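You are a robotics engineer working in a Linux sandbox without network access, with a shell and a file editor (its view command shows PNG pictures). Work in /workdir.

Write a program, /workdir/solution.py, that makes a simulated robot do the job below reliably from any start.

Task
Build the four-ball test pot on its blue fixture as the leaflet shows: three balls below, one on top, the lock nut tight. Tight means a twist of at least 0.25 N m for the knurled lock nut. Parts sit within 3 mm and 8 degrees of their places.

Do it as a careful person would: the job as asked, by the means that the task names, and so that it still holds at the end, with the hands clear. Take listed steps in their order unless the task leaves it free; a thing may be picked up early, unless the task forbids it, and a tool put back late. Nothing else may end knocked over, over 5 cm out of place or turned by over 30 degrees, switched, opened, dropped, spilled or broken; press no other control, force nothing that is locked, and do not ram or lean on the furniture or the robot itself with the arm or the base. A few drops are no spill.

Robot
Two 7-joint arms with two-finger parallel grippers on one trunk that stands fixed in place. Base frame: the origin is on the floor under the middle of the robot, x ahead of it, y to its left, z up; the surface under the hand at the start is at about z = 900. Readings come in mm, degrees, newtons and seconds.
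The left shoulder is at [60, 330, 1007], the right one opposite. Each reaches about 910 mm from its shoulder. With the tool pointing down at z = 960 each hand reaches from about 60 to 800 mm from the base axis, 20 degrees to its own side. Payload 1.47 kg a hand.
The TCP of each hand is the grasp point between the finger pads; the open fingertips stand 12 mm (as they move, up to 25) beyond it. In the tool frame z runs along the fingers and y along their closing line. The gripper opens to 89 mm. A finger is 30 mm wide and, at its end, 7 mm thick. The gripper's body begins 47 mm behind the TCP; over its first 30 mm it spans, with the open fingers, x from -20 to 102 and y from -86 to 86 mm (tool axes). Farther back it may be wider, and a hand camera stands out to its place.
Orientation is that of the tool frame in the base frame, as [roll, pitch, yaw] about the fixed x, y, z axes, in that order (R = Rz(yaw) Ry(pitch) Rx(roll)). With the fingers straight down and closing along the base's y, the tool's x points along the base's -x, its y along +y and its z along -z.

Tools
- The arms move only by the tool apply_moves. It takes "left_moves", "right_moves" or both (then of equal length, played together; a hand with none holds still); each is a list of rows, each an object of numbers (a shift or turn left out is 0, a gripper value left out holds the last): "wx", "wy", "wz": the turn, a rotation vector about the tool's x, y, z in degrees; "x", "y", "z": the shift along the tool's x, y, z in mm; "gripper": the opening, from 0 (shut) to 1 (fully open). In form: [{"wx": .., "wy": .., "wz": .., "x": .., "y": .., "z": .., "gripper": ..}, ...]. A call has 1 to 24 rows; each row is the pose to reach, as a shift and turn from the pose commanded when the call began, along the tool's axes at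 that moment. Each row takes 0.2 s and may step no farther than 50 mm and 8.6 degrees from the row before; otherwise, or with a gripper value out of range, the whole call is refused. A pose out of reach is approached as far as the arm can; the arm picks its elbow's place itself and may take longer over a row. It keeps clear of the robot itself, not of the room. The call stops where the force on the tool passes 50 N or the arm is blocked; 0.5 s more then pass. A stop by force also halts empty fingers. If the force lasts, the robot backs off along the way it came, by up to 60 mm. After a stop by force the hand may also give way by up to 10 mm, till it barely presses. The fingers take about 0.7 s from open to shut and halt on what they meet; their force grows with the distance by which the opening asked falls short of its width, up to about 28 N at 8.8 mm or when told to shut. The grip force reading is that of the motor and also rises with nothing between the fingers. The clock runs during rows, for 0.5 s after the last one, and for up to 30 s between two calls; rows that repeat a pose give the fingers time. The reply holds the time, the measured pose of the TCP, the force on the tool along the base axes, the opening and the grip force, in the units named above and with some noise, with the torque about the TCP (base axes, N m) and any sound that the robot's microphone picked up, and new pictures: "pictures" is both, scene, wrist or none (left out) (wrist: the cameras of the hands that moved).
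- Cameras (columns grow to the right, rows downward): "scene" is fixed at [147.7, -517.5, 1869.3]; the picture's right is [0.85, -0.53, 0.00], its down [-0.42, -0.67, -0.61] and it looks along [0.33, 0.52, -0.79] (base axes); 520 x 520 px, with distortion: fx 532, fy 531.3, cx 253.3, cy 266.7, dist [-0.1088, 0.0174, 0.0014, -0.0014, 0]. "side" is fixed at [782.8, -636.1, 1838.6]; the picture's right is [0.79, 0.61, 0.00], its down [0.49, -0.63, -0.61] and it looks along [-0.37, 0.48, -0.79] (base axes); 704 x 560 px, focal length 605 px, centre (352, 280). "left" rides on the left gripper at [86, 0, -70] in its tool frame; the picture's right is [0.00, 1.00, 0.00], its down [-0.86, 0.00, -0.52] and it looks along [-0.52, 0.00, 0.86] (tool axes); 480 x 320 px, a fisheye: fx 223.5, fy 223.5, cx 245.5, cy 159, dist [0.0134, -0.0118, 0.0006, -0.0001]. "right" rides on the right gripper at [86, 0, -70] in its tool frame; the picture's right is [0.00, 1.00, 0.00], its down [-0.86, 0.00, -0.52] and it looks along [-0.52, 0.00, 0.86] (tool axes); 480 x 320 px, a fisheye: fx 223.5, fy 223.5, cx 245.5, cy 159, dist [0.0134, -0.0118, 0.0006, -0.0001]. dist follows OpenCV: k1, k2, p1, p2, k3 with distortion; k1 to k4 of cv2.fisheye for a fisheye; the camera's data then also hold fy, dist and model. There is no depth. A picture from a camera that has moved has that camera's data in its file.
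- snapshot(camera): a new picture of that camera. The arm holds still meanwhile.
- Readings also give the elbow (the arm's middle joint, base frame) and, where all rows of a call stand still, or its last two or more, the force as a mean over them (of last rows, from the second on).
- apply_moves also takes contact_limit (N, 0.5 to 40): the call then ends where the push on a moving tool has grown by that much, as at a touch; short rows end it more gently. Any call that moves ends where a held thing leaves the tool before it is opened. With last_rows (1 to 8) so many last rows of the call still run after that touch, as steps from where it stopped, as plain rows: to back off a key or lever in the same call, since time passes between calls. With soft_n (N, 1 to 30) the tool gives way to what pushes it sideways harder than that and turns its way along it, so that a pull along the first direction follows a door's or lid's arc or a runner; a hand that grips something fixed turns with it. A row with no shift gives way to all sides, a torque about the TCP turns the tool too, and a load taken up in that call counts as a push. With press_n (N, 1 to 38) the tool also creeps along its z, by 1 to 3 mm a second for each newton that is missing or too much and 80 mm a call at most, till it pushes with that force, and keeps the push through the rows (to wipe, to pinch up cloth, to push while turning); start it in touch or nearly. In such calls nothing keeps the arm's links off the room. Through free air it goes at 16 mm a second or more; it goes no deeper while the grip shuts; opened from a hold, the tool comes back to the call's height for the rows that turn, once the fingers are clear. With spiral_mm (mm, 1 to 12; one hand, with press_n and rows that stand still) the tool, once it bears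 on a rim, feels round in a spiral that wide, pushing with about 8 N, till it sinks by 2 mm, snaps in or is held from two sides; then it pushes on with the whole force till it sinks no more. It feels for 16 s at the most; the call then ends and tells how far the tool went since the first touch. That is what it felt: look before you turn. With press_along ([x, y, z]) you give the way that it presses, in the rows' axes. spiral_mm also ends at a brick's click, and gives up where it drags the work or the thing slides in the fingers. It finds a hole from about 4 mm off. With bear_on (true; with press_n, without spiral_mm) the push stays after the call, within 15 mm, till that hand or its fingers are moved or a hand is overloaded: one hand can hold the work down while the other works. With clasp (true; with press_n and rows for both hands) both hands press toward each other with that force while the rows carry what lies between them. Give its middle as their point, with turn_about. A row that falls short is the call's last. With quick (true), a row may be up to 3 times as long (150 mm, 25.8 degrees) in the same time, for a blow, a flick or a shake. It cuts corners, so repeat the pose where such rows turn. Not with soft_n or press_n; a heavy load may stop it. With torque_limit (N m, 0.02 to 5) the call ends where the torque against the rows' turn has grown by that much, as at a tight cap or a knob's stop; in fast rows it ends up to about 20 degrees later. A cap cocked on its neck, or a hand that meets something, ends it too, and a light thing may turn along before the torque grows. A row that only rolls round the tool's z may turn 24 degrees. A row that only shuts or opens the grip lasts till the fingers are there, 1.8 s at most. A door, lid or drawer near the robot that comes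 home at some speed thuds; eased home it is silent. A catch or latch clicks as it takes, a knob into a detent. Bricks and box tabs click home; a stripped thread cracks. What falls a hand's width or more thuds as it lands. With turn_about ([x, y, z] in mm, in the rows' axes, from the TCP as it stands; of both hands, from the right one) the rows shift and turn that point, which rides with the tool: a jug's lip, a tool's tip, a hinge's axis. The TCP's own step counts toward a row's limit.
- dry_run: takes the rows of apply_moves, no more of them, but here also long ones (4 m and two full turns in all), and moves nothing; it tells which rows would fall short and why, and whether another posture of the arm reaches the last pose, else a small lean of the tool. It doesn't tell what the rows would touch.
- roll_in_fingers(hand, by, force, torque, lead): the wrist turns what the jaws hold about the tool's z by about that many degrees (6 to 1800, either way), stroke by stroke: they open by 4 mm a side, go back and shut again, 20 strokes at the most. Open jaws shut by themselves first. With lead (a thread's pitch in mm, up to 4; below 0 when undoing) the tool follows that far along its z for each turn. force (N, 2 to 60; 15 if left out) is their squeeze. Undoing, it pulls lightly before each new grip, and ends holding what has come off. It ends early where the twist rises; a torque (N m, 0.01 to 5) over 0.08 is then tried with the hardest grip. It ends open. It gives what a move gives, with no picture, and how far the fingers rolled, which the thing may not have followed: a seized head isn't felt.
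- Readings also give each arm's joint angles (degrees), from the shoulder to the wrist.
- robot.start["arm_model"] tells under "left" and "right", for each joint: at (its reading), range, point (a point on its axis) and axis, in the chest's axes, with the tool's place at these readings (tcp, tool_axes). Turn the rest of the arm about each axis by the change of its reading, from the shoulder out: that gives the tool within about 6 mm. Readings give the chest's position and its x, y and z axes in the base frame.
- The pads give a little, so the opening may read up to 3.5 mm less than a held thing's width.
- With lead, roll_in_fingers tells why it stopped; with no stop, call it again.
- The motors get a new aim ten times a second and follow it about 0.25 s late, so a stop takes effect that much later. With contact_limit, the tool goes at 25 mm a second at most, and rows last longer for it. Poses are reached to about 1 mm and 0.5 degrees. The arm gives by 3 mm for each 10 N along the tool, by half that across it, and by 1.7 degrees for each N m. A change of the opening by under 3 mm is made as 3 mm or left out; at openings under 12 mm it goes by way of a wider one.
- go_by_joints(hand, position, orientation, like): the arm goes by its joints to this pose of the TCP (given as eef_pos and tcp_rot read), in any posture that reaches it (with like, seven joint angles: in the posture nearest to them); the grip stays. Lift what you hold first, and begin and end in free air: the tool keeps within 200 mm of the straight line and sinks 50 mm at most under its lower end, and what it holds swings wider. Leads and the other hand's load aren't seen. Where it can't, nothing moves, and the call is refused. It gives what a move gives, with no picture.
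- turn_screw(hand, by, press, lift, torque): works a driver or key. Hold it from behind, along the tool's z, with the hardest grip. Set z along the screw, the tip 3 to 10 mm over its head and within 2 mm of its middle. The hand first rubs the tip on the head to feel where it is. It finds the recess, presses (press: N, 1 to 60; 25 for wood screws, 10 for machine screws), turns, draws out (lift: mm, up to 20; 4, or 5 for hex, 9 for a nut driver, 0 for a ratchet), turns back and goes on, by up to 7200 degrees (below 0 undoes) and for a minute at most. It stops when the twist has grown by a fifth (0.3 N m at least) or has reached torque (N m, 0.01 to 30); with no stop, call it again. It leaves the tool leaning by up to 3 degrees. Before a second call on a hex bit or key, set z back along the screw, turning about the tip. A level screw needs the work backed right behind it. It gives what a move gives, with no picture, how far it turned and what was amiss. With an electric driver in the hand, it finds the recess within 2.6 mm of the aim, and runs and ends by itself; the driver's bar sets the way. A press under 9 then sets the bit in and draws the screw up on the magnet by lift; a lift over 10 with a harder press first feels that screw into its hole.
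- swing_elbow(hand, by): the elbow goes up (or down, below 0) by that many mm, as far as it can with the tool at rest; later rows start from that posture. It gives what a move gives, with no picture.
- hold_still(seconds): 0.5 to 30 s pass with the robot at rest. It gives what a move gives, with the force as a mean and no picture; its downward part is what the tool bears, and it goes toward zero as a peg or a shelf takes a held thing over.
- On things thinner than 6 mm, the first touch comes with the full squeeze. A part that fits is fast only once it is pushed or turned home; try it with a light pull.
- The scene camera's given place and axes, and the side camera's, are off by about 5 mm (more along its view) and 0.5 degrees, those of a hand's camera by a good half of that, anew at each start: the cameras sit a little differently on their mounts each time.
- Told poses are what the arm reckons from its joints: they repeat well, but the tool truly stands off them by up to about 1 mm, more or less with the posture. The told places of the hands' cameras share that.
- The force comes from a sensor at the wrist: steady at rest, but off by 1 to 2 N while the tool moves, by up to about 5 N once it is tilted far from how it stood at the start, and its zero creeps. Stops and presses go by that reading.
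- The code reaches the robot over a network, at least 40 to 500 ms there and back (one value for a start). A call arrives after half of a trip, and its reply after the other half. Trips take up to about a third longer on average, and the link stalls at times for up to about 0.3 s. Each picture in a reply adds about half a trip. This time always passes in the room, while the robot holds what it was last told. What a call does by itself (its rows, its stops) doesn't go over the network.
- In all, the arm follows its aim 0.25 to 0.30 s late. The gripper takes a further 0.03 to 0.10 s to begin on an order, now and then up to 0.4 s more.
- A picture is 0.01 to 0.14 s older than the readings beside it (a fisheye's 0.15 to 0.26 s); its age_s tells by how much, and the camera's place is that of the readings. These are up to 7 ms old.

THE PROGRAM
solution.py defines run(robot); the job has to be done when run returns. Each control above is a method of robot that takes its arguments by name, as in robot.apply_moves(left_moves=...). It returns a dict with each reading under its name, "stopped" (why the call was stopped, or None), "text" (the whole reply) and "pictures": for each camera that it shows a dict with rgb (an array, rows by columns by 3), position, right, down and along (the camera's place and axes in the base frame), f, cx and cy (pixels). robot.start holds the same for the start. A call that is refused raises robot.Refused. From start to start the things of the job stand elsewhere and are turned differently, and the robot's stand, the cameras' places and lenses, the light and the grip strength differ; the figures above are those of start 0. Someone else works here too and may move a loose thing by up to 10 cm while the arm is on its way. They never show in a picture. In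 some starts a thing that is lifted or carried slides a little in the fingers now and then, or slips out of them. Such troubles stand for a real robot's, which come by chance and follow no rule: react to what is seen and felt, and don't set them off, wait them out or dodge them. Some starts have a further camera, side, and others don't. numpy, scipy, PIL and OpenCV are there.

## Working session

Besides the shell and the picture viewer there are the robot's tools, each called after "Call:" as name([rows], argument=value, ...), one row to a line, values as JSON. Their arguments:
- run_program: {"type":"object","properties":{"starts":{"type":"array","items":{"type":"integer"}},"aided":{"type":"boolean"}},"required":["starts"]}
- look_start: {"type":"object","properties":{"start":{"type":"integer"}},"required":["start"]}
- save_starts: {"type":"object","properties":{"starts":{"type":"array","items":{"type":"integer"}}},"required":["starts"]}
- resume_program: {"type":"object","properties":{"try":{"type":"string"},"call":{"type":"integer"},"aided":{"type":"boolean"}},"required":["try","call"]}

Start 0 reads:
clock: 0.0
left_eef_pos: [358.6, 157.4, 1168.9]
left_tcp_rot: [179.9, 0.0, 180.0]
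left_wrist_force: [0.0, 0.0, 0.0]
left_moment: [0.0, 0.0, 0.0]
left_finger_gap: 88.8
left_grip_force: 0.1
left_joint angles: [71.2, -26.5, -28.4, 104.9, -12.4, 98.6, -136.5]
left_elbow: [54.9, 422.9, 1289.9]
right_eef_pos: [280.4, -524.5, 1247.6]
right_tcp_rot: [-179.8, 0.1, -179.9]
right_wrist_force: [0.0, 0.0, 0.0]
right_moment: [0.0, 0.0, 0.0]
right_finger_gap: 88.8
right_grip_force: 0.1
right_joint angles: [-47.6, -24.4, 3.8, 92.6, 1.6, 111.5, 136.4]
right_elbow: [12.9, -274.0, 1295.9]
chest position: [-0.0, -0.1, 1007.1]
chest axes: [[1.0, 0.0004, 0.0], [-0.0004, 1.0, 0.0], [0.0, 0.0, 1.0]]
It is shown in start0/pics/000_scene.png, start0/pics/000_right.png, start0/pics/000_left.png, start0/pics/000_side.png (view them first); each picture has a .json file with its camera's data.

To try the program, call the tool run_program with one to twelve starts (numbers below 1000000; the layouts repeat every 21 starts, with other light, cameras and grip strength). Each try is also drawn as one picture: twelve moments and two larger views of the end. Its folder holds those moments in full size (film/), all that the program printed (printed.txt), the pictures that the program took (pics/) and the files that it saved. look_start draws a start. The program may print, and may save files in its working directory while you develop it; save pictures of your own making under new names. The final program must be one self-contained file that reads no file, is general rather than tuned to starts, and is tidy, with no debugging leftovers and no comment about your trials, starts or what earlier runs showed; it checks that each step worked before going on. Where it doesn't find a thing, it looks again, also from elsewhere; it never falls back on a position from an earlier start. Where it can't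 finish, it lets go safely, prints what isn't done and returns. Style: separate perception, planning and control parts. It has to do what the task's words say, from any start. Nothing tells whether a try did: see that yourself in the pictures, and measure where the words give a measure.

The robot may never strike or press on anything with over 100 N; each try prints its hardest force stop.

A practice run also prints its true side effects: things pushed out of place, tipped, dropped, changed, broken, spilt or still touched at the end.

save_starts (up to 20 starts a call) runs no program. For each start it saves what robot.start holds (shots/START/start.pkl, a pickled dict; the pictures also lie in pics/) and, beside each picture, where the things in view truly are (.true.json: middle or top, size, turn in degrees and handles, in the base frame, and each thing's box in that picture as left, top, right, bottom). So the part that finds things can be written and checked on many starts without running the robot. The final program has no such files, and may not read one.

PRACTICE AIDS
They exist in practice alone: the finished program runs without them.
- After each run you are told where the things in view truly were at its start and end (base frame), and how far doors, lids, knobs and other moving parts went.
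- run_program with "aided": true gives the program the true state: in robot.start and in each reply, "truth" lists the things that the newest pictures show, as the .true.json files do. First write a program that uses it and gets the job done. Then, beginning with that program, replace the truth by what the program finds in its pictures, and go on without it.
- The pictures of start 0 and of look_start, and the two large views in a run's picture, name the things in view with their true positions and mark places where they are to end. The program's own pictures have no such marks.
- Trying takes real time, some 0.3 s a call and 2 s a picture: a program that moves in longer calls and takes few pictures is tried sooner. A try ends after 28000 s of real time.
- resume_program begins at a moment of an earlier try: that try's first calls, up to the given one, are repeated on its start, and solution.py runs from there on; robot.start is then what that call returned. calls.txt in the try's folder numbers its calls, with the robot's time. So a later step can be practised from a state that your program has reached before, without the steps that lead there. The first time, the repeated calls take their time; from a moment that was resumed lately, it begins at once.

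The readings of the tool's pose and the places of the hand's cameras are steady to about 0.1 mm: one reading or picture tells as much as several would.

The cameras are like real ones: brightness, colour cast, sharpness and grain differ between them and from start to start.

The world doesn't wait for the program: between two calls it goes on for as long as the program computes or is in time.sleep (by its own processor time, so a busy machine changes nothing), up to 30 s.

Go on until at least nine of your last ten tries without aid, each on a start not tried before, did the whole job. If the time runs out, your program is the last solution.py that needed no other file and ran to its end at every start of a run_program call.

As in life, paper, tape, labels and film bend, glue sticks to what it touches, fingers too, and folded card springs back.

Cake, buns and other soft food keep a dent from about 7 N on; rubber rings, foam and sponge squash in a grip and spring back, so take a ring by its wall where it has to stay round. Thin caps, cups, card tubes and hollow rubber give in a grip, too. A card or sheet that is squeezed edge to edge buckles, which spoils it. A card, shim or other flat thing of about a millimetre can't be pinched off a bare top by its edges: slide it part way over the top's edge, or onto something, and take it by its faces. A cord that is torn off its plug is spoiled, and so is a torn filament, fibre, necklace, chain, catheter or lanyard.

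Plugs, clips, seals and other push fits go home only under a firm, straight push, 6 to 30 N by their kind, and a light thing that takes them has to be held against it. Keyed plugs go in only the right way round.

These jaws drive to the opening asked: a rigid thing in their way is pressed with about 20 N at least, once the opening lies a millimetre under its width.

```bash
cd /workdir; ls -laR . | head -100; cat start0/pics/*.json | head -200; nproc; free -g; python3 -c "import cv2, numpy, scipy; print(cv2.__version__, numpy.__version__, scipy.__version__)"
```

```text
.:
total 16
drwxr-xr-x  4 agent agent 4096 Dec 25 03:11 .
drwxr-xr-x 22 root  root  4096 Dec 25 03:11 ..
drwxr-xr-x  2 agent agent 4096 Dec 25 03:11 pics
drwxr-xr-x  3 agent agent 4096 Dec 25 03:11 start0

./pics:
total 8
drwxr-xr-x 2 agent agent 4096 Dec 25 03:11 .
drwxr-xr-x 4 agent agent 4096 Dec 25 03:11 ..

./start0:
total 12
drwxr-xr-x 3 agent agent 4096 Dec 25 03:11 .
drwxr-xr-x 4 agent agent 4096 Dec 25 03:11 ..
drwxr-xr-x 2 agent agent 4096 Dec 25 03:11 pics

./start0/pics:
total 1312
drwxr-xr-x 2 agent agent   4096 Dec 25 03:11 .
drwxr-xr-x 3 agent agent   4096 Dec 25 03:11 ..
-rw-r--r-- 1 agent agent    268 Jan  1  1970 000_left.json
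-rw-r--r-- 1 agent agent 194676 Jan  1  1970 000_left.png
-rw-r--r-- 1 agent agent    273 Jan  1  1970 000_right.json
-rw-r--r-- 1 agent agent 212375 Jan  1  1970 000_right.png
-rw-r--r-- 1 agent agent    273 Jan  1  1970 000_scene.json
-rw-r--r-- 1 agent agent 358608 Jan  1  1970 000_scene.png
-rw-r--r-- 1 agent agent    196 Jan  1  1970 000_side.json
-rw-r--r-- 1 agent agent 548760 Jan  1  1970 000_side.png
{"position": [272.2, 157.2, 1238.1], "right": [0.0012, 1.0, 0.0027], "down": [0.8565, -0.0024, 0.516], "along": [0.516, 0.0017, -0.8565], "f": 223.5, "cx": 245.5, "cy": 159.0, "fy": 223.5, "dist": [0.0134, -0.0118, 0.0006, -0.0001], "model": "fisheye", "age_s": 0.236}{"position": [193.9, -525.2, 1317.5], "right": [-0.0002, 1.0, -0.0011], "down": [0.8559, 0.0007, 0.5172], "along": [0.5172, -0.0009, -0.8559], "f": 223.5, "cx": 245.5, "cy": 159.0, "fy": 223.5, "dist": [0.0134, -0.0118, 0.0006, -0.0001], "model": "fisheye", "age_s": 0.222}{"position": [147.7, -517.5, 1869.3], "right": [0.8463, -0.5327, 0.0], "down": [-0.4213, -0.6693, -0.612], "along": [0.326, 0.5179, -0.7909], "f": 532.0, "cx": 253.3, "cy": 266.7, "fy": 531.3, "dist": [-0.1088, 0.0174, 0.0014, -0.0014, 0], "model": "radial", "age_s": 0.04}{"position": [782.8, -636.1, 1838.6], "right": [0.7913, 0.6115, 0.0], "down": [0.4851, -0.6278, -0.6087], "along": [-0.3722, 0.4817, -0.7934], "f": 604.7, "cx": 352.0, "cy": 280.0, "age_s": 0.083}2
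               total        used        free      shared  buff/cache   available
Mem:               3           0           3           0           0           3
Swap:              0           0           0
4.12.0 2.3.5 1.16.1
```

View /workdir/start0/pics/000_scene.png

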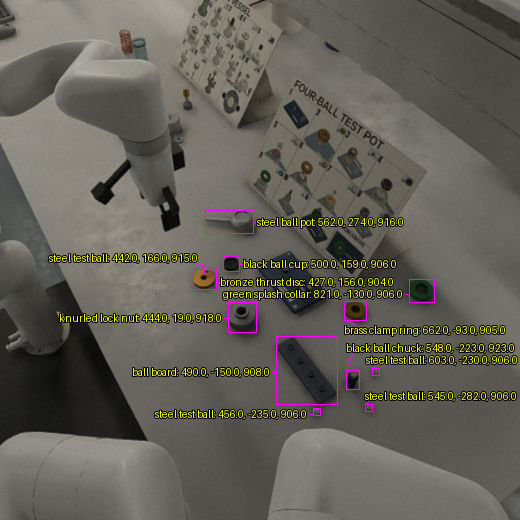

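View /workdir/start0/pics/000_side.png

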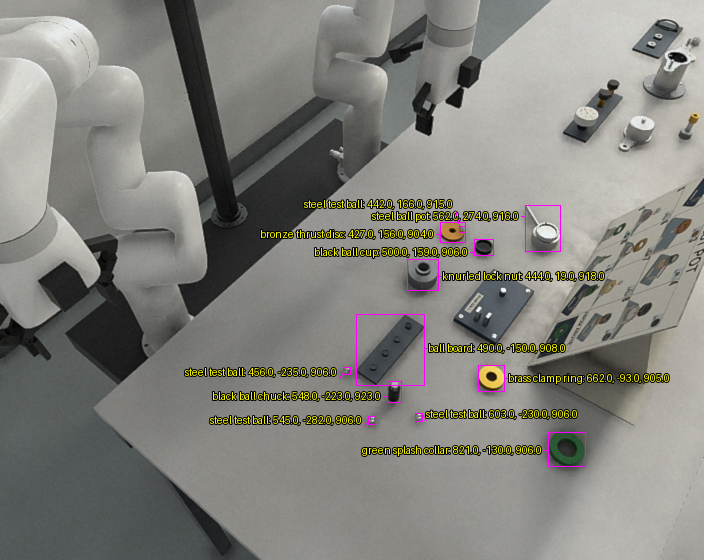

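View /workdir/start0/pics/000_left.png

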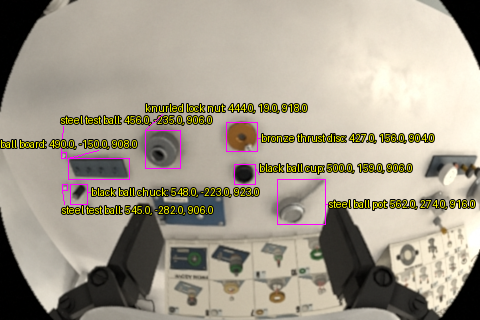

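View /workdir/start0/pics/000_right.png

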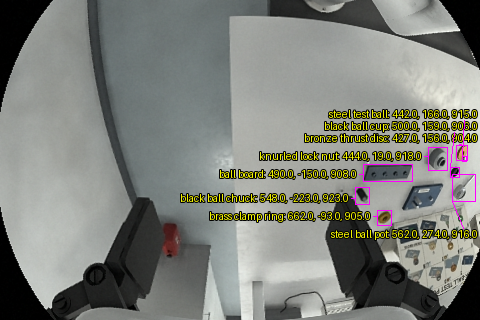

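Call:
save_starts(starts=[0,1,2,3,4,5,6,7,8,9,10,11,12,13,14,15,16,17,18,19])

```text
shots/0: start.pkl, pics/000_scene.true.json, pics/000_right.true.json, pics/000_left.true.json, pics/000_side.true.json
shots/1: start.pkl, pics/000_scene.true.json, pics/000_right.true.json, pics/000_left.true.json, pics/000_side.true.json
shots/2: start.pkl, pics/000_scene.true.json, pics/000_right.true.json, pics/000_left.true.json, pics/000_side.true.json
shots/3: start.pkl, pics/000_scene.true.json, pics/000_right.true.json, pics/000_left.true.json, pics/000_side.true.json
shots/4: start.pkl, pics/000_scene.true.json, pics/000_right.true.json, pics/000_left.true.json, pics/000_side.true.json
shots/5: start.pkl, pics/000_scene.true.json, pics/000_right.true.json, pics/000_left.true.json, pics/000_side.true.json
shots/6: start.pkl, pics/000_scene.true.json, pics/000_right.true.json, pics/000_left.true.json, pics/000_side.true.json
shots/7: start.pkl, pics/000_scene.true.json, pics/000_right.true.json, pics/000_left.true.json, pics/000_side.true.json
shots/8: start.pkl, pics/000_scene.true.json, pics/000_right.true.json, pics/000_left.true.json, pics/000_side.true.json
shots/9: start.pkl, pics/000_scene.true.json, pics/000_right.true.json, pics/000_left.true.json, pics/000_side.true.json
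shots/10: start.pkl, pics/000_scene.true.json, pics/000_right.true.json, pics/000_left.true.json, pics/000_side.true.json
shots/11: start.pkl, pics/000_scene.true.json, pics/000_right.true.json, pics/000_left.true.json, pics/000_side.true.json
shots/12: start.pkl, pics/000_scene.true.json, pics/000_right.true.json, pics/000_left.true.json, pics/000_side.true.json
shots/13: start.pkl, pics/000_scene.true.json, pics/000_right.true.json, pics/000_left.true.json, pics/000_side.true.json
shots/14: start.pkl, pics/000_scene.true.json, pics/000_right.true.json, pics/000_left.true.json, pics/000_side.true.json
shots/15: start.pkl, pics/000_scene.true.json, pics/000_right.true.json, pics/000_left.true.json, pics/000_side.true.json
shots/16: start.pkl, pics/000_scene.true.json, pics/000_right.true.json, pics/000_left.true.json, pics/000_side.true.json
shots/17: start.pkl, pics/000_scene.true.json, pics/000_right.true.json, pics/000_left.true.json, pics/000_side.true.json
shots/18: start.pkl, pics/000_scene.true.json, pics/000_right.true.json, pics/000_left.true.json, pics/000_side.true.json
shots/19: start.pkl, pics/000_scene.true.json, pics/000_right.true.json, pics/000_left.true.json, pics/000_side.true.json
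```

Call:
look_start(start=1)

```text
clock: 0.0
left_eef_pos: [335.1, 203.3, 1222.6]
left_tcp_rot: [179.9, -0.1, -180.0]
left_wrist_force: [0.0, 0.0, 0.0]
left_moment: [0.0, 0.0, 0.0]
left_finger_gap: 88.7
left_grip_force: 0.0
left_joint angles: [57.3, -27.6, -19.8, 97.7, -9.6, 108.5, -143.4]
left_elbow: [25.0, 417.0, 1288.8]
right_eef_pos: [367.9, -133.0, 1217.8]
right_tcp_rot: [-180.0, -0.1, -180.0]
right_wrist_force: [0.0, 0.0, 0.0]
right_moment: [0.0, 0.0, 0.0]
right_finger_gap: 88.7
right_grip_force: 0.0
right_joint angles: [58.7, -15.6, -19.9, 89.8, -5.4, 104.9, -142.0]
right_elbow: [59.0, -365.9, 1301.9]
chest position: [-0.0, 0.0, 1006.9]
chest axes: [[1.0, 0.0, 0.0], [0.0, 1.0, 0.0], [0.0, 0.0, 1.0]]
pictures: runs/002_start1/pics/000_scene.png, runs/002_start1/pics/000_right.png, runs/002_start1/pics/000_left.png, runs/002_start1/pics/000_side.png
```

```bash
cd /workdir; ls -R shots/0; cat shots/0/pics/000_side.true.json; python3 -c "
import pickle
d=pickle.load(open('shots/0/start.pkl','rb'))
for k,v in d.items():
    if k=='pictures':
        for c,p in v.items(): print(c,{a:(b if a!='rgb' else b.shape) for a,b in p.items()})
    else: print(k,repr(v))
"
```

```text
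shots/0:
pics
start.pkl

shots/0/pics:
000_left.json
000_left.png
000_left.true.json
000_right.json
000_right.png
000_right.true.json
000_scene.json
000_scene.png
000_scene.true.json
000_side.json
000_side.png
000_side.true.json
{"time_s": 0.0, "things": [{"name": "bronze thrust disc", "centre": [427.0, 156.0, 904.0], "size": [50.0, 50.0, 9.0], "yaw": -104.0, "tilt": 0, "foot_top_z": [900.0, 909.0], "box": [440, 222, 465, 242]}, {"name": "steel ball pot", "centre": [562.0, 274.0, 916.0], "size": [119.0, 54.0, 32.0], "yaw": 142.0, "tilt": 0, "foot_top_z": [900.0, 932.0], "box": [525, 205, 560, 251]}, {"name": "black ball cup", "centre": [500.0, 159.0, 906.0], "size": [36.0, 36.0, 12.0], "yaw": -74.0, "tilt": 0, "foot_top_z": [900.0, 912.0], "box": [474, 239, 493, 255]}, {"name": "steel test ball", "centre": [545.0, -282.0, 906.0], "size": [13.0, 13.0, 13.0], "yaw": 102.0, "tilt": 0, "foot_top_z": [900.0, 913.0], "box": [368, 416, 375, 424]}, {"name": "steel test ball", "centre": [442.0, 166.0, 915.0], "size": [13.0, 13.0, 13.0], "yaw": -57.0, "tilt": 0, "foot_top_z": [909.0, 922.0], "box": [459, 226, 465, 232]}, {"name": "steel test ball", "centre": [456.0, -235.0, 906.0], "size": [13.0, 13.0, 13.0], "yaw": 167.0, "tilt": 0, "foot_top_z": [900.0, 913.0], "box": [343, 367, 350, 374]}, {"name": "steel test ball", "centre": [603.0, -230.0, 906.0], "size": [13.0, 13.0, 13.0], "yaw": 18.0, "tilt": 0, "foot_top_z": [900.0, 913.0], "box": [415, 413, 422, 421]}, {"name": "brass clamp ring", "centre": [662.0, -93.0, 905.0], "size": [44.0, 44.0, 11.0], "yaw": 142.0, "tilt": 0, "foot_top_z": [900.0, 911.0], "box": [478, 365, 504, 391]}, {"name": "black ball chuck", "centre": [548.0, -223.0, 923.0], "size": [20.0, 20.0, 46.0], "yaw": 54.0, "tilt": 0, "foot_top_z": [900.0, 946.0], "box":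 [387, 381, 401, 402]}, {"name": "green splash collar", "centre": [821.0, -130.0, 906.0], "size": [54.0, 54.0, 12.0], "yaw": 126.0, "tilt": 0, "foot_top_z": [900.0, 912.0], "box": [548, 432, 585, 466]}, {"name": "knurled lock nut", "centre": [444.0, 19.0, 918.0], "size": [58.0, 58.0, 36.0], "yaw": 23.0, "tilt": 0, "foot_top_z": [900.0, 936.0], "box": [407, 259, 438, 290]}, {"name": "ball board", "centre": [490.0, -150.0, 908.0], "size": [150.0, 44.0, 16.0], "yaw": -90.0, "tilt": 0, "foot_top_z": [900.0, 916.0], "box": [356, 314, 424, 385]}]}stopped None
text 'clock: 0.0\nleft_eef_pos: [358.6, 157.4, 1168.9]\nleft_tcp_rot: [179.9, 0.0, 180.0]\nleft_wrist_force: [0.0, 0.0, 0.0]\nleft_moment: [0.0, 0.0, 0.0]\nleft_finger_gap: 88.8\nleft_grip_force: 0.1\nleft_joint angles: [71.2, -26.5, -28.4, 104.9, -12.4, 98.6, -136.5]\nleft_elbow: [54.9, 422.9, 1289.9]\nright_eef_pos: [280.4, -524.5, 1247.6]\nright_tcp_rot: [-179.8, 0.1, -179.9]\nright_wrist_force: [0.0, 0.0, 0.0]\nright_moment: [0.0, 0.0, 0.0]\nright_finger_gap: 88.8\nright_grip_force: 0.1\nright_joint angles: [-47.6, -24.4, 3.8, 92.6, 1.6, 111.5, 136.4]\nright_elbow: [12.9, -274.0, 1295.9]\nchest position: [-0.0, -0.1, 1007.1]\nchest axes: [[1.0, 0.0004, 0.0], [-0.0004, 1.0, 0.0], [0.0, 0.0, 1.0]]'
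clock 0.0
left_eef_pos [358.6, 157.4, 1168.9]
left_tcp_rot [179.9, 0.0, 180.0]
left_wrist_force [0.0, 0.0, 0.0]
left_moment [0.0, 0.0, 0.0]
left_finger_gap 88.8
left_grip_force 0.1
left_joint angles [71.2, -26.5, -28.4, 104.9, -12.4, 98.6, -136.5]
left_elbow [54.9, 422.9, 1289.9]
right_eef_pos [280.4, -524.5, 1247.6]
right_tcp_rot [-179.8, 0.1, -179.9]
right_wrist_force [0.0, 0.0, 0.0]
right_moment [0.0, 0.0, 0.0]
right_finger_gap 88.8
right_grip_force 0.1
right_joint angles [-47.6, -24.4, 3.8, 92.6, 1.6, 111.5, 136.4]
right_elbow [12.9, -274.0, 1295.9]
chest position [-0.0, -0.1, 1007.1]
chest axes [[1.0, 0.0004, 0.0], [-0.0004, 1.0, 0.0], [0.0, 0.0, 1.0]]
scene {'position': array([ 147.7, -517.5, 1869.3]), 'right': array([ 0.8463, -0.5327,  0.    ]), 'down': array([-0.4213, -0.6693, -0.612 ]), 'along': array([ 0.326 ,  0.5179, -0.7909]), 'f': 532.0, 'cx': 253.3, 'cy': 266.7, 'fy': 531.3, 'dist': array([-0.1088,  0.0174,  0.0014, -0.0014,  0.    ]), 'model': 'radial', 'age_s': 0.04, 'rgb': (520, 520, 3)}
right {'position': array([ 193.9, -525.2, 1317.5]), 'right': array([-2.0e-04,  1.0e+00, -1.1e-03]), 'down': array([8.559e-01, 7.000e-04, 5.172e-01]), 'along': array([ 0.5172, -0.0009, -0.8559]), 'f': 223.5, 'cx': 245.5, 'cy': 159.0, 'fy': 223.5, 'dist': array([ 0.0134, -0.0118,  0.0006, -0.0001]), 'model': 'fisheye', 'age_s': 0.222, 'rgb': (320, 480, 3)}
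left {'position': array([ 272.2,  157.2, 1238.1]), 'right': array([0.0012, 1.    , 0.0027]), 'down': array([ 0.8565, -0.0024,  0.516 ]), 'along': array([ 0.516 ,  0.0017, -0.8565]), 'f': 223.5, 'cx': 245.5, 'cy': 159.0, 'fy': 223.5, 'dist': array([ 0.0134, -0.0118,  0.0006, -0.0001]), 'model': 'fisheye', 'age_s': 0.236, 'rgb': (320, 480, 3)}
side {'position': array([ 782.8, -636.1, 1838.6]), 'right': array([0.7913, 0.6115, 0.    ]), 'down': array([ 0.4851, -0.6278, -0.6087]), 'along': array([-0.3722,  0.4817, -0.7934]), 'f': 604.7, 'cx': 352.0, 'cy': 280.0, 'age_s': 0.083, 'rgb': (560, 704, 3)}
arm_model {'left': {'at': [71.19, -26.52, -28.37, 104.93, -12.43, 98.63, -136.49], 'range': [[-175.0, 175.0], [-116.0, 118.0], [-175.0, 175.0], [-3.0, 181.0], [-175.0, 175.0], [-95.0, 178.0], [-175.0, 175.0]], 'point': [[60.0, 330.0, 0.0], [60.0, 330.0, 0.0], [17.8, 453.8, 262.2], [54.8, 422.8, 282.8], [303.6, 209.3, 408.7], [303.6, 209.3, 408.7], [358.7, 157.1, 311.6]], 'axis': [[0.0, 0.0, -1.0], [0.9466, 0.3224, 0.0], [0.144, -0.4227, -0.8948], [0.6959, 0.6861, -0.2122], [-0.7169, 0.681, -0.1491], [0.6886, 0.7251, 0.0006], [0.0002, -0.0011, 1.0]], 'slides': [False, False, False, False, False, False, False], 'tcp': [358.6, 157.3, 161.8], 'tool_axes': [[-1.0, 0.0003, 0.0002], [0.0003, 1.0, 0.0011], [-0.0002, 0.0011, -1.0]]}, 'right': {'at': [-47.59, -24.36, 3.76, 92.61, 1.6, 111.52, 136.36], 'range': [[-175.0, 175.0], [-116.0, 118.0], [-175.0, 175.0], [-3.0, 181.0], [-175.0, 175.0], [-95.0, 178.0], [-175.0, 175.0]], 'point': [[60.0, -330.0, 0.0], [60.0, -330.0, 0.0], [-21.5, -240.8, 266.9], [13.2, -273.7, 288.5], [224.7, -471.6, 487.1], [224.7, -471.6, 487.1], [279.9, -524.2, 390.4]], 'axis': [[0.0, 0.0, 1.0], [0.7383, 0.6744, 0.0], [-0.2782, 0.3045, 0.911], [0.6965, 0.7171, -0.027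], [0.6735, -0.6401, 0.3697], [0.6892, 0.7245, -0.001], [0.0015, -0.0029, -1.0]], 'slides': [False, False, False, False, False, False, False], 'tcp': [280.1, -524.7, 240.6], 'tool_axes': [[-1.0, -0.0011, -0.0015], [-0.0011, 1.0, -0.0029], [0.0015, -0.0029, -1.0]]}}
```

View /workdir/runs/002_start1/pics/000_scene.png

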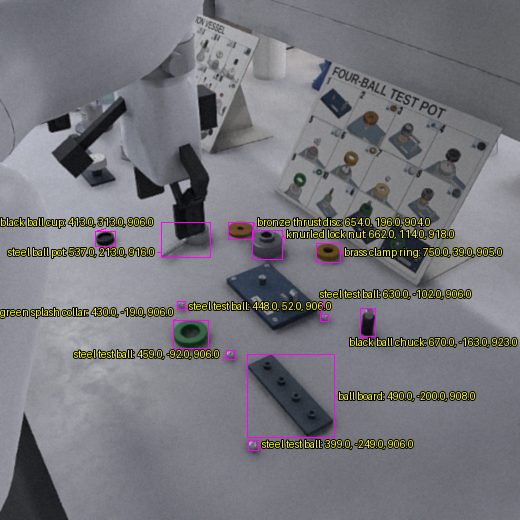

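```bash
cd /workdir; mkdir -p v; cat > lay.py <<'E'
import json,glob,pickle
for s in range(21):
    try: d=pickle.load(open(f'shots/{s}/start.pkl','rb'))
    except: continue
    th={}
    for f in glob.glob(f'shots/{s}/pics/*.true.json'):
        for t in json.load(open(f))['things']:
            th[(t['name'],tuple(t['centre']))]=t
    print('--',s,[c for c in ('scene','side','left','right') if c in d], d['left_eef_pos'],d['right_eef_pos'])
    print('   ', '; '.join(f"{k[0].split()[-1]} {k[1][0]:.0f},{k[1][1]:.0f},{k[1][2]:.0f}"+(f" y{t['yaw']:.0f}" if 'pot' in k[0] or 'board' in k[0] else '')+(f" T{t['tilt']}" if t['tilt'] else '') for k,t in sorted(th.items())))
E
python3 lay.py
python3 -c "
import cv2
a=cv2.imread('shots/1/pics/000_scene.png')[40:460,150:510]
cv2.imwrite('v/a.png',cv2.resize(a,None,fx=3,fy=3,interpolation=cv2.INTER_CUBIC))
a=cv2.imread('shots/0/pics/000_side.png')[180:490,320:704]
cv2.imwrite('v/b.png',cv2.resize(a,None,fx=3,fy=3,interpolation=cv2.INTER_CUBIC))
"
```

```text
-- 0 [] [358.6, 157.4, 1168.9] [280.4, -524.5, 1247.6]
    board 490,-150,908 y-90; chuck 548,-223,923; cup 500,159,906; ring 662,-93,905; disc 427,156,904; collar 821,-130,906; nut 444,19,918; pot 562,274,916 y142; ball 442,166,915; ball 456,-235,906; ball 545,-282,906; ball 603,-230,906
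-- 1 [] [335.1, 203.3, 1222.6] [367.9, -133.0, 1217.8]
    board 490,-200,908 y-90; chuck 670,-163,923; cup 413,313,906; ring 750,39,905; disc 654,196,904; collar 430,-19,906; nut 662,114,918; pot 537,213,916 y-159; ball 399,-249,906; ball 448,52,906; ball 459,-92,906; ball 630,-102,906
-- 2 [] [320.0, 23.2, 1224.9] [341.6, -312.5, 1177.4]
    board 490,-300,908 y-90; chuck 590,-269,923; cup 690,32,906; ring 709,-52,905; disc 413,27,904; collar 386,-153,906; nut 529,-449,918; pot 611,223,916 y-174; ball 469,-28,906; ball 668,-432,906; ball 681,-215,906; ball 721,-427,906
-- 3 [] [320.2, 4.9, 1186.4] [435.0, -460.1, 1175.8]
    board 490,-300,908 y-90; chuck 515,-456,923; cup 528,52,906; ring 474,-128,905; disc 667,-5,904; collar 699,-87,906; nut 394,-216,918; pot 589,203,916 y-105; ball 574,-121,918; ball 579,-343,906; ball 673,-342,906; ball 762,-305,906
-- 4 [] [385.1, 72.1, 1175.5] [315.2, -232.5, 1241.8]
    board 590,-300,908 y-90; chuck 426,-246,923; cup 581,21,906; ring 798,-178,905; disc 496,-51,904; collar 687,-353,906; nut 496,-177,918; pot 725,135,916 y34; ball 554,-422,906; ball 620,-398,906
-- 5 [] [366.9, 137.5, 1255.2] [355.1, -166.0, 1217.2]
    board 540,-250,908 y-90; chuck 695,-181,923; cup 544,124,906; ring 643,-314,905; disc 529,210,904; collar 866,-266,906; nut 476,-104,918; pot 710,63,916 y-10; ball 454,-260,906; ball 530,-43,906; ball 650,-51,918; ball 725,-367,906
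-- 6 [] [336.1, 201.1, 1217.1] [353.6, -168.1, 1193.4]
    board 527,-116,908 y-76; chuck 595,159,923; cup 475,189,906; ring 635,-110,905; disc 421,-9,904; collar 754,-181,906; nut 703,48,918; pot 552,271,916 y-162; ball 489,-84,906; ball 556,-284,906; ball 588,-262,906; ball 638,-130,917
-- 7 [] [373.0, 119.5, 1232.9] [349.4, -176.3, 1165.9]
    board 490,-150,908 y-90; chuck 644,-161,923; cup 332,49,906; ring 472,13,905; disc 686,245,904; collar 818,-187,906; nut 673,129,918; pot 452,327,916 y-130; ball 392,-52,906; ball 563,129,906; ball 584,-65,906; ball 611,-250,906
-- 8 [] [351.6, 172.2, 1231.7] [369.9, -130.0, 1222.9]
    board 490,-100,908 y-90; chuck 393,-73,923; cup 682,176,906; ring 621,-219,905; disc 264,190,904; collar 786,-85,906; nut 652,-102,918; pot 571,442,916 y135; ball 523,-8,906; ball 528,178,906; ball 573,-1,906; ball 724,43,906
-- 9 [] [334.4, 203.1, 1248.2] [385.2, -66.8, 1208.0]
    board 490,-50,908 y-90; chuck 500,135,923; cup 482,247,906; ring 561,-119,905; disc 689,257,904; collar 776,-149,906; nut 613,-231,918; pot 662,396,916 y-14; ball 393,144,906; ball 472,186,906; ball 542,247,906; ball 780,-19,906
-- 10 [] [369.0, 131.5, 1173.1] [338.1, -196.5, 1242.1]
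    board 490,-200,908 y-90; chuck 747,-184,923; cup 693,-5,906; ring 668,164,905; disc 541,118,904; collar 388,62,906; nut 667,-149,918; pot 593,280,916 y121; ball 521,142,906; ball 601,-101,906; ball 660,-355,906; ball 676,-293,906
-- 11 [] [342.5, 189.9, 1217.9] [305.8, -95.9, 1253.0]
    board 490,-50,908 y-90; chuck 491,85,923; cup 629,268,906; ring 434,246,905; disc 665,4,904; collar 766,0,906; nut 846,-17,918; pot 619,484,916 y40; ball 476,-183,906; ball 547,237,906; ball 560,-30,906; ball 671,-134,906
-- 12 [] [334.4, 202.5, 1247.0] [372.8, -118.7, 1227.8]
    board 490,-100,908 y-90; chuck 703,76,923; cup 646,356,906; ring 553,-243,905; disc 494,33,904; collar 582,-63,906; nut 728,-80,918; pot 547,265,916 y48; ball 396,87,906; ball 430,-141,906; ball 554,-167,906; ball 614,-216,906
-- 13 [] [388.2, 50.7, 1197.2] [303.6, -246.5, 1247.6]
    board 540,-250,908 y-90; chuck 599,-434,923; cup 489,-45,906; ring 700,-307,905; disc 510,86,904; collar 826,-217,906; nut 407,-101,918; pot 671,151,916 y58; ball 460,-329,906; ball 652,-383,906; ball 710,-132,906; ball 756,-278,906
-- 14 [] [312.2, 74.2, 1249.4] [343.9, -187.9, 1245.7]
    board 540,-250,908 y-90; chuck 661,-289,923; cup 409,-1,906; ring 477,-181,905; disc 560,235,904; collar 728,-90,906; nut 499,-47,918; pot 641,131,916 y139; ball 506,-383,906; ball 634,-219,906; ball 680,-174,906; ball 809,-239,906
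-- 15 [] [369.7, 127.9, 1247.5] [305.2, -99.1, 1254.9]
    board 490,-150,908 y-90; chuck 649,-112,923; cup 572,183,906; ring 319,-50,905; disc 488,253,904; collar 820,-158,906; nut 694,107,918; pot 681,252,916 y108; ball 404,135,906; ball 647,-211,906; ball 678,-243,906; ball 686,-143,906
-- 16 [] [320.3, 6.1, 1243.6] [381.5, -432.6, 1213.0]
    board 490,-300,908 y-90; chuck 382,-261,923; cup 426,219,906; ring 561,-316,905; disc 681,-205,904; collar 649,-372,906; nut 754,-422,918; pot 466,-26,916 y52; ball 427,-397,906; ball 440,-156,906; ball 457,-408,906; ball 581,-191,906
-- 17 [] [316.1, 52.3, 1237.5] [317.1, -230.2, 1249.2]
    board 385,-195,908 y-52; chuck 663,-163,923; cup 475,-39,906; ring 411,-381,905; disc 583,-229,904; collar 619,-327,906; nut 756,-401,918; pot 686,-32,916 y118; ball 398,-64,906; ball 422,-94,906; ball 450,-227,906; ball 707,-154,906
-- 18 [] [376.6, 105.9, 1165.3] [320.9, -224.7, 1208.5]
    board 540,-250,908 y-90; chuck 591,-404,923; cup 514,-9,906; ring 450,-201,905; disc 706,68,904; collar 519,-89,906; nut 402,-93,918; pot 646,203,916 y51; ball 638,-202,906; ball 652,59,906; ball 826,-191,906
-- 19 [] [363.6, 145.5, 1191.6] [350.3, -173.2, 1193.2]
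    board 540,-250,908 y-90; chuck 629,142,923; cup 512,281,906; ring 471,-110,905; disc 541,172,904; collar 701,-208,906; nut 414,-224,918; pot 732,54,916 y-105; ball 551,-156,906; ball 585,-281,906; ball 599,88,906; ball 645,-302,906
```

View /workdir/v/a.png

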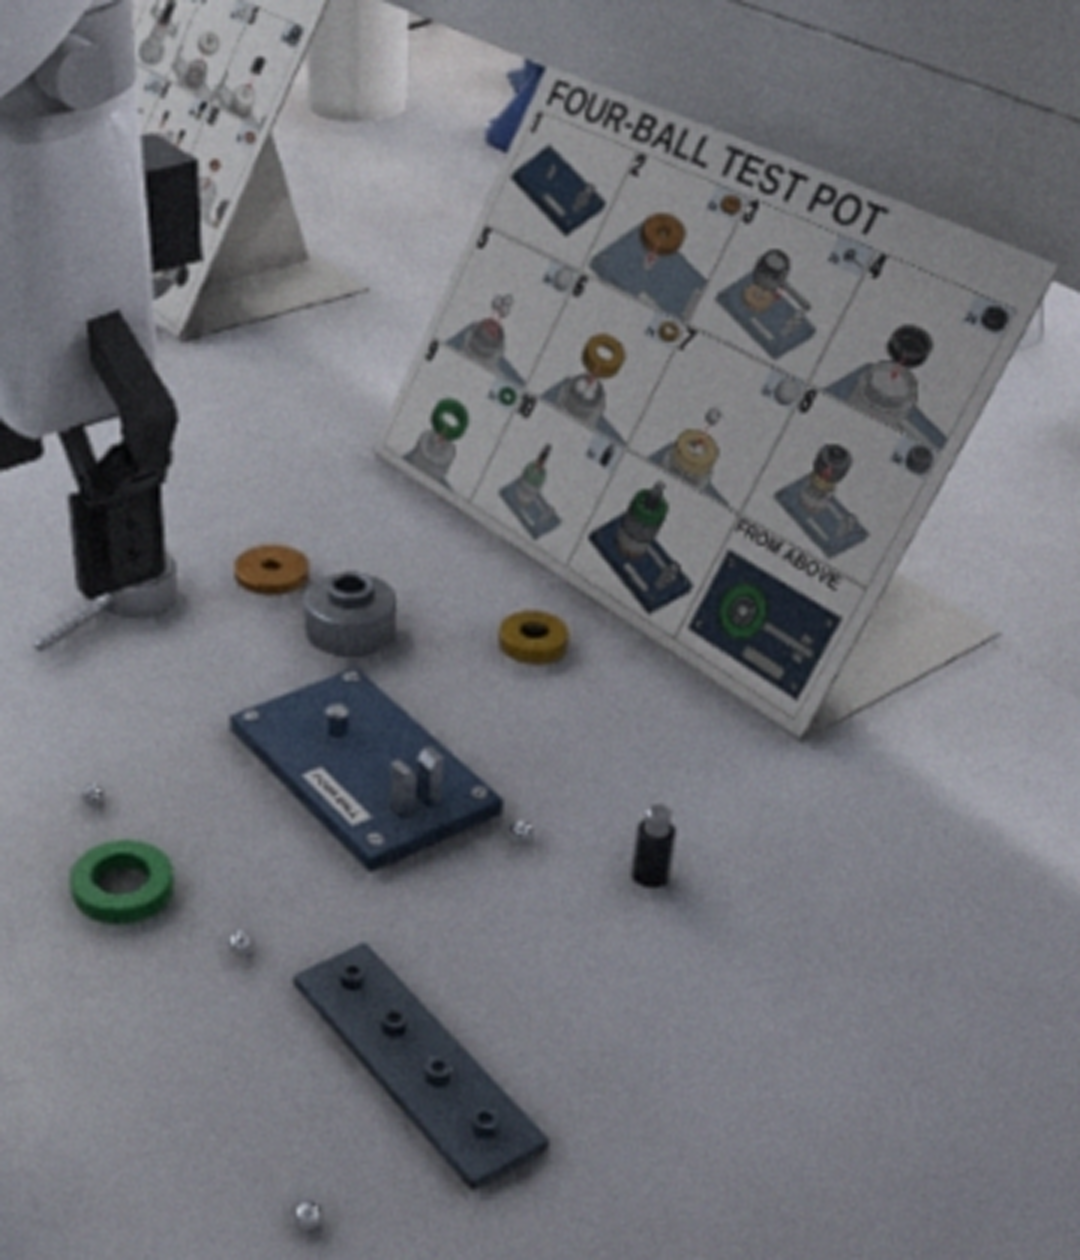

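View /workdir/v/b.png

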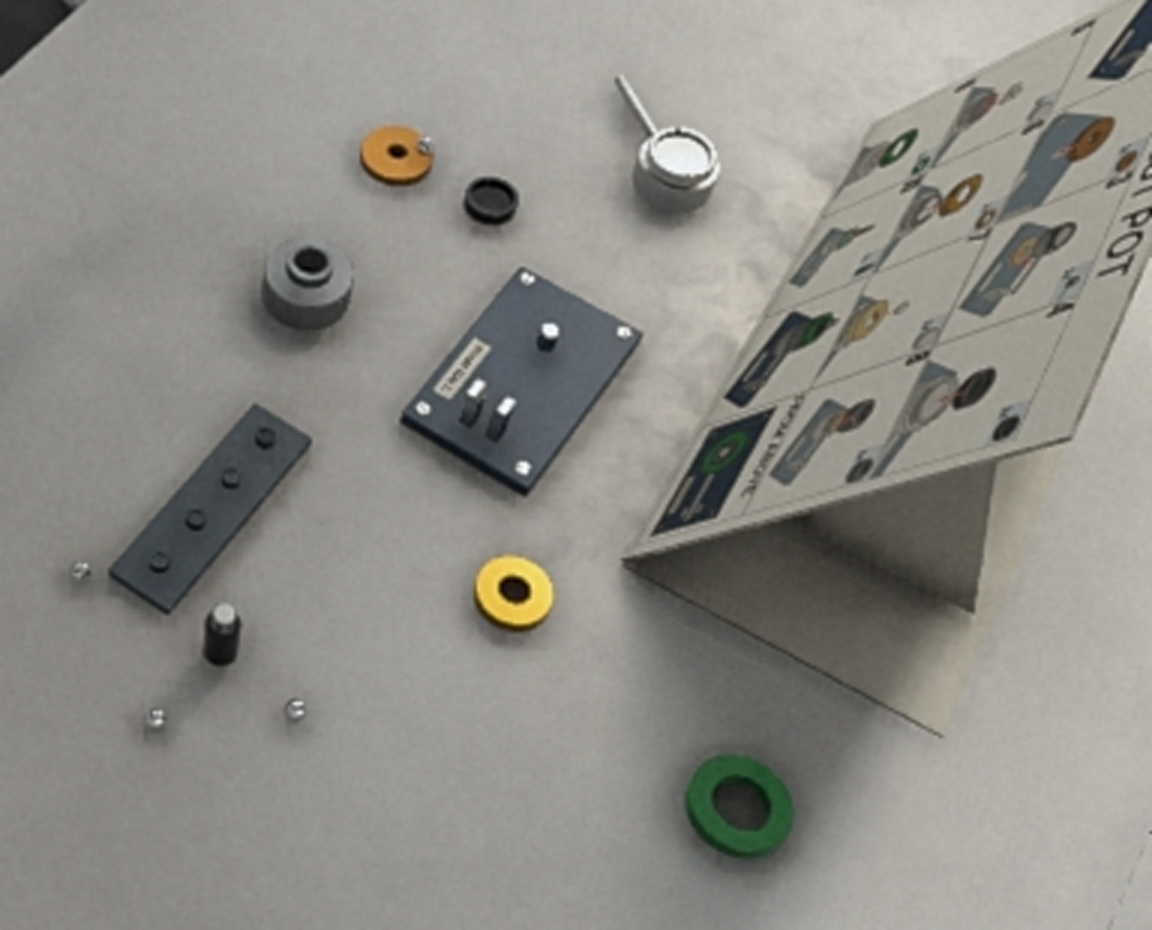

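Call:
save_starts(starts=[20])

```text
shots/20: start.pkl, pics/000_scene.true.json, pics/000_right.true.json, pics/000_left.true.json, pics/000_side.true.json
```

```bash
cd /workdir; python3 -c "
import cv2,numpy as np,pickle
ims=[]
for s in range(21):
    try: d=pickle.load(open(f'shots/{s}/start.pkl','rb'))
    except: continue
    P=d['pictures']
    print(s,list(P), np.round(P['scene']['position']),np.round(P['scene']['along'],2),P['scene']['f'],P['scene']['rgb'].shape, 'L',P['left']['f'],P['left']['cx'],P['left']['cy'],P['left'].get('model'),P['left']['rgb'].shape, np.round(P['left']['position']-np.array(d['left_eef_pos']),1),np.round(P['left']['along'],2),d['chest position'])
    a=P['scene']['rgb'][:,:,::-1].copy()
    a=cv2.resize(a,(400,400),interpolation=cv2.INTER_AREA)
    cv2.putText(a,str(s),(5,25),0,0.9,(0,0,255),2)
    ims.append(a)
cv2.imwrite('v/a.png',np.vstack([np.hstack(ims[i*4:i*4+4]) for i in range(3)]))
"
```

```text
0 ['scene', 'right', 'left', 'side'] [ 148. -518. 1869.] [ 0.33  0.52 -0.79] 532.0 (520, 520, 3) L 223.5 245.5 159.0 fisheye (320, 480, 3) [-86.4  -0.2  69.2] [ 0.52  0.   -0.86] [-0.0, -0.1, 1007.1]
1 ['scene', 'right', 'left', 'side'] [ 155. -630. 1535.] [ 0.43  0.68 -0.6 ] 579.1 (520, 520, 3) L 223.5 245.5 159.0 fisheye (320, 480, 3) [-86.2  -0.2  69.4] [ 0.52  0.   -0.86] [-0.0, 0.0, 1006.9]
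2 ['scene', 'right', 'left', 'side'] [ 364.  658. 1518.] [ 0.13 -0.8  -0.58] 442.6 (520, 520, 3) L 223.5 245.5 159.0 fisheye (320, 480, 3) [-86.2  -0.3  69.3] [ 0.52 -0.   -0.86] [0.0, -0.1, 1007.0]
3 ['scene', 'right', 'left', 'side'] [ 228.  566. 1594.] [ 0.37 -0.68 -0.63] 562.8 (520, 520, 3) L 223.5 245.5 159.0 fisheye (320, 480, 3) [-85.9   0.2  69.3] [ 0.52 -0.   -0.86] [-0.0, -0.2, 1007.0]
4 ['scene', 'right', 'left', 'side'] [ 432. -696. 1747.] [ 0.13  0.58 -0.81] 405.1 (520, 520, 3) L 223.5 245.5 159.0 fisheye (320, 480, 3) [-85.9  -0.2  69.4] [ 0.52 -0.   -0.86] [0.0, -0.1, 1007.0]
5 ['scene', 'right', 'left', 'side'] [ 285. -600. 1710.] [ 0.41  0.54 -0.74] 576.3 (520, 520, 3) L 223.5 245.5 159.0 fisheye (320, 480, 3) [-86.3   0.   69.5] [ 0.52 -0.   -0.86] [-0.2, -0.1, 1007.0]
6 ['scene', 'right', 'left', 'side'] [ 241. -684. 1551.] [ 0.28  0.76 -0.59] 474.3 (520, 520, 3) L 223.5 245.5 159.0 fisheye (320, 480, 3) [-85.8  -0.2  69.3] [ 0.52 -0.   -0.85] [-0.1, 0.1, 1007.1]
7 ['scene', 'right', 'left', 'side'] [ 640. -566. 1793.] [-0.11  0.58 -0.81] 596.0 (520, 520, 3) L 223.5 245.5 159.0 fisheye (320, 480, 3) [-86.2   0.   69.1] [ 0.52 -0.   -0.86] [-0.1, -0.1, 1007.0]
8 ['scene', 'right', 'left', 'side'] [ -62. 1513. 1951.] [ 0.34 -0.77 -0.54] 640.3 (520, 520, 3) L 223.5 245.5 159.0 fisheye (320, 480, 3) [-86.2   0.3  69. ] [ 0.52  0.   -0.86] [-0.1, -0.0, 1007.0]
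9 ['scene', 'right', 'left', 'side'] [ 277.  821. 1581.] [ 0.31 -0.72 -0.62] 453.8 (520, 520, 3) L 223.5 245.5 159.0 fisheye (320, 480, 3) [-86.1   0.1  69.3] [ 0.52  0.   -0.86] [-0.1, -0.3, 1007.1]
10 ['scene', 'right', 'left', 'side'] [ 415. -597. 1700.] [ 0.2   0.59 -0.78] 589.0 (520, 520, 3) L 223.5 245.5 159.0 fisheye (320, 480, 3) [-86.1  -0.5  69.1] [ 0.52  0.   -0.86] [-0.1, 0.0, 1006.9]
11 ['scene', 'right', 'left', 'side'] [ 102.  722. 1576.] [ 0.49 -0.6  -0.63] 498.0 (520, 520, 3) L 223.5 245.5 159.0 fisheye (320, 480, 3) [-86.5   0.1  69.1] [ 0.52  0.   -0.86] [-0.1, 0.0, 1007.0]
12 ['scene', 'right', 'left', 'side'] [ 366. -493. 1757.] [ 0.26  0.56 -0.78] 528.8 (520, 520, 3) L 223.5 245.5 159.0 fisheye (320, 480, 3) [-86.    0.   69.3] [ 0.52 -0.   -0.86] [0.2, 0.1, 1007.0]
13 ['scene', 'right', 'left', 'side'] [ 305. -828. 1553.] [ 0.25  0.77 -0.59] 516.9 (520, 520, 3) L 223.5 245.5 159.0 fisheye (320, 480, 3) [-86.5  -0.2  68.8] [ 0.52  0.   -0.86] [0.0, -0.0, 1007.0]
14 ['scene', 'right', 'left', 'side'] [ 405. -714. 1735.] [ 0.12  0.65 -0.75] 536.1 (520, 520, 3) L 223.5 245.5 159.0 fisheye (320, 480, 3) [-86.5  -0.3  69. ] [ 0.52  0.   -0.85] [0.0, 0.1, 1006.9]
15 ['scene', 'right', 'left', 'side'] [ 331. -573. 1672.] [ 0.29  0.64 -0.71] 547.9 (520, 520, 3) L 223.5 245.5 159.0 fisheye (320, 480, 3) [-86.4   0.   69.6] [ 0.52 -0.   -0.86] [0.0, -0.0, 1007.1]
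16 ['scene', 'right', 'left', 'side'] [ 606. -730. 1777.] [-0.16  0.58 -0.8 ] 455.4 (520, 520, 3) L 223.5 245.5 159.0 fisheye (320, 480, 3) [-86.5  -0.1  69.5] [ 0.52 -0.   -0.85] [-0.1, 0.0, 1006.9]
17 ['scene', 'right', 'left', 'side'] [ 464. -655. 1790.] [ 0.04  0.55 -0.84] 492.1 (520, 520, 3) L 223.5 245.5 159.0 fisheye (320, 480, 3) [-86.   -0.1  69.2] [ 0.52  0.   -0.86] [0.0, -0.0, 1006.8]
18 ['scene', 'right', 'left', 'side'] [ 182. -741. 1560.] [ 0.38  0.71 -0.59] 564.7 (520, 520, 3) L 223.5 245.5 159.0 fisheye (320, 480, 3) [-85.8  -0.1  69.5] [ 0.52  0.   -0.86] [-0.0, -0.0, 1007.1]
19 ['scene', 'right', 'left', 'side'] [ 501. -669. 1638.] [ 0.15  0.71 -0.69] 554.3 (520, 520, 3) L 223.5 245.5 159.0 fisheye (320, 480, 3) [-86.   -0.2  69.5] [ 0.52  0.   -0.86] [-0.0, 0.1, 1006.9]
20 ['scene', 'right', 'left', 'side'] [ -70. -719. 2078.] [ 0.44  0.51 -0.74] 640.3 (520, 520, 3) L 223.5 245.5 159.0 fisheye (320, 480, 3) [-85.9   0.1  68.9] [ 0.51  0.   -0.86] [0.3, 0.1, 1007.1]
```

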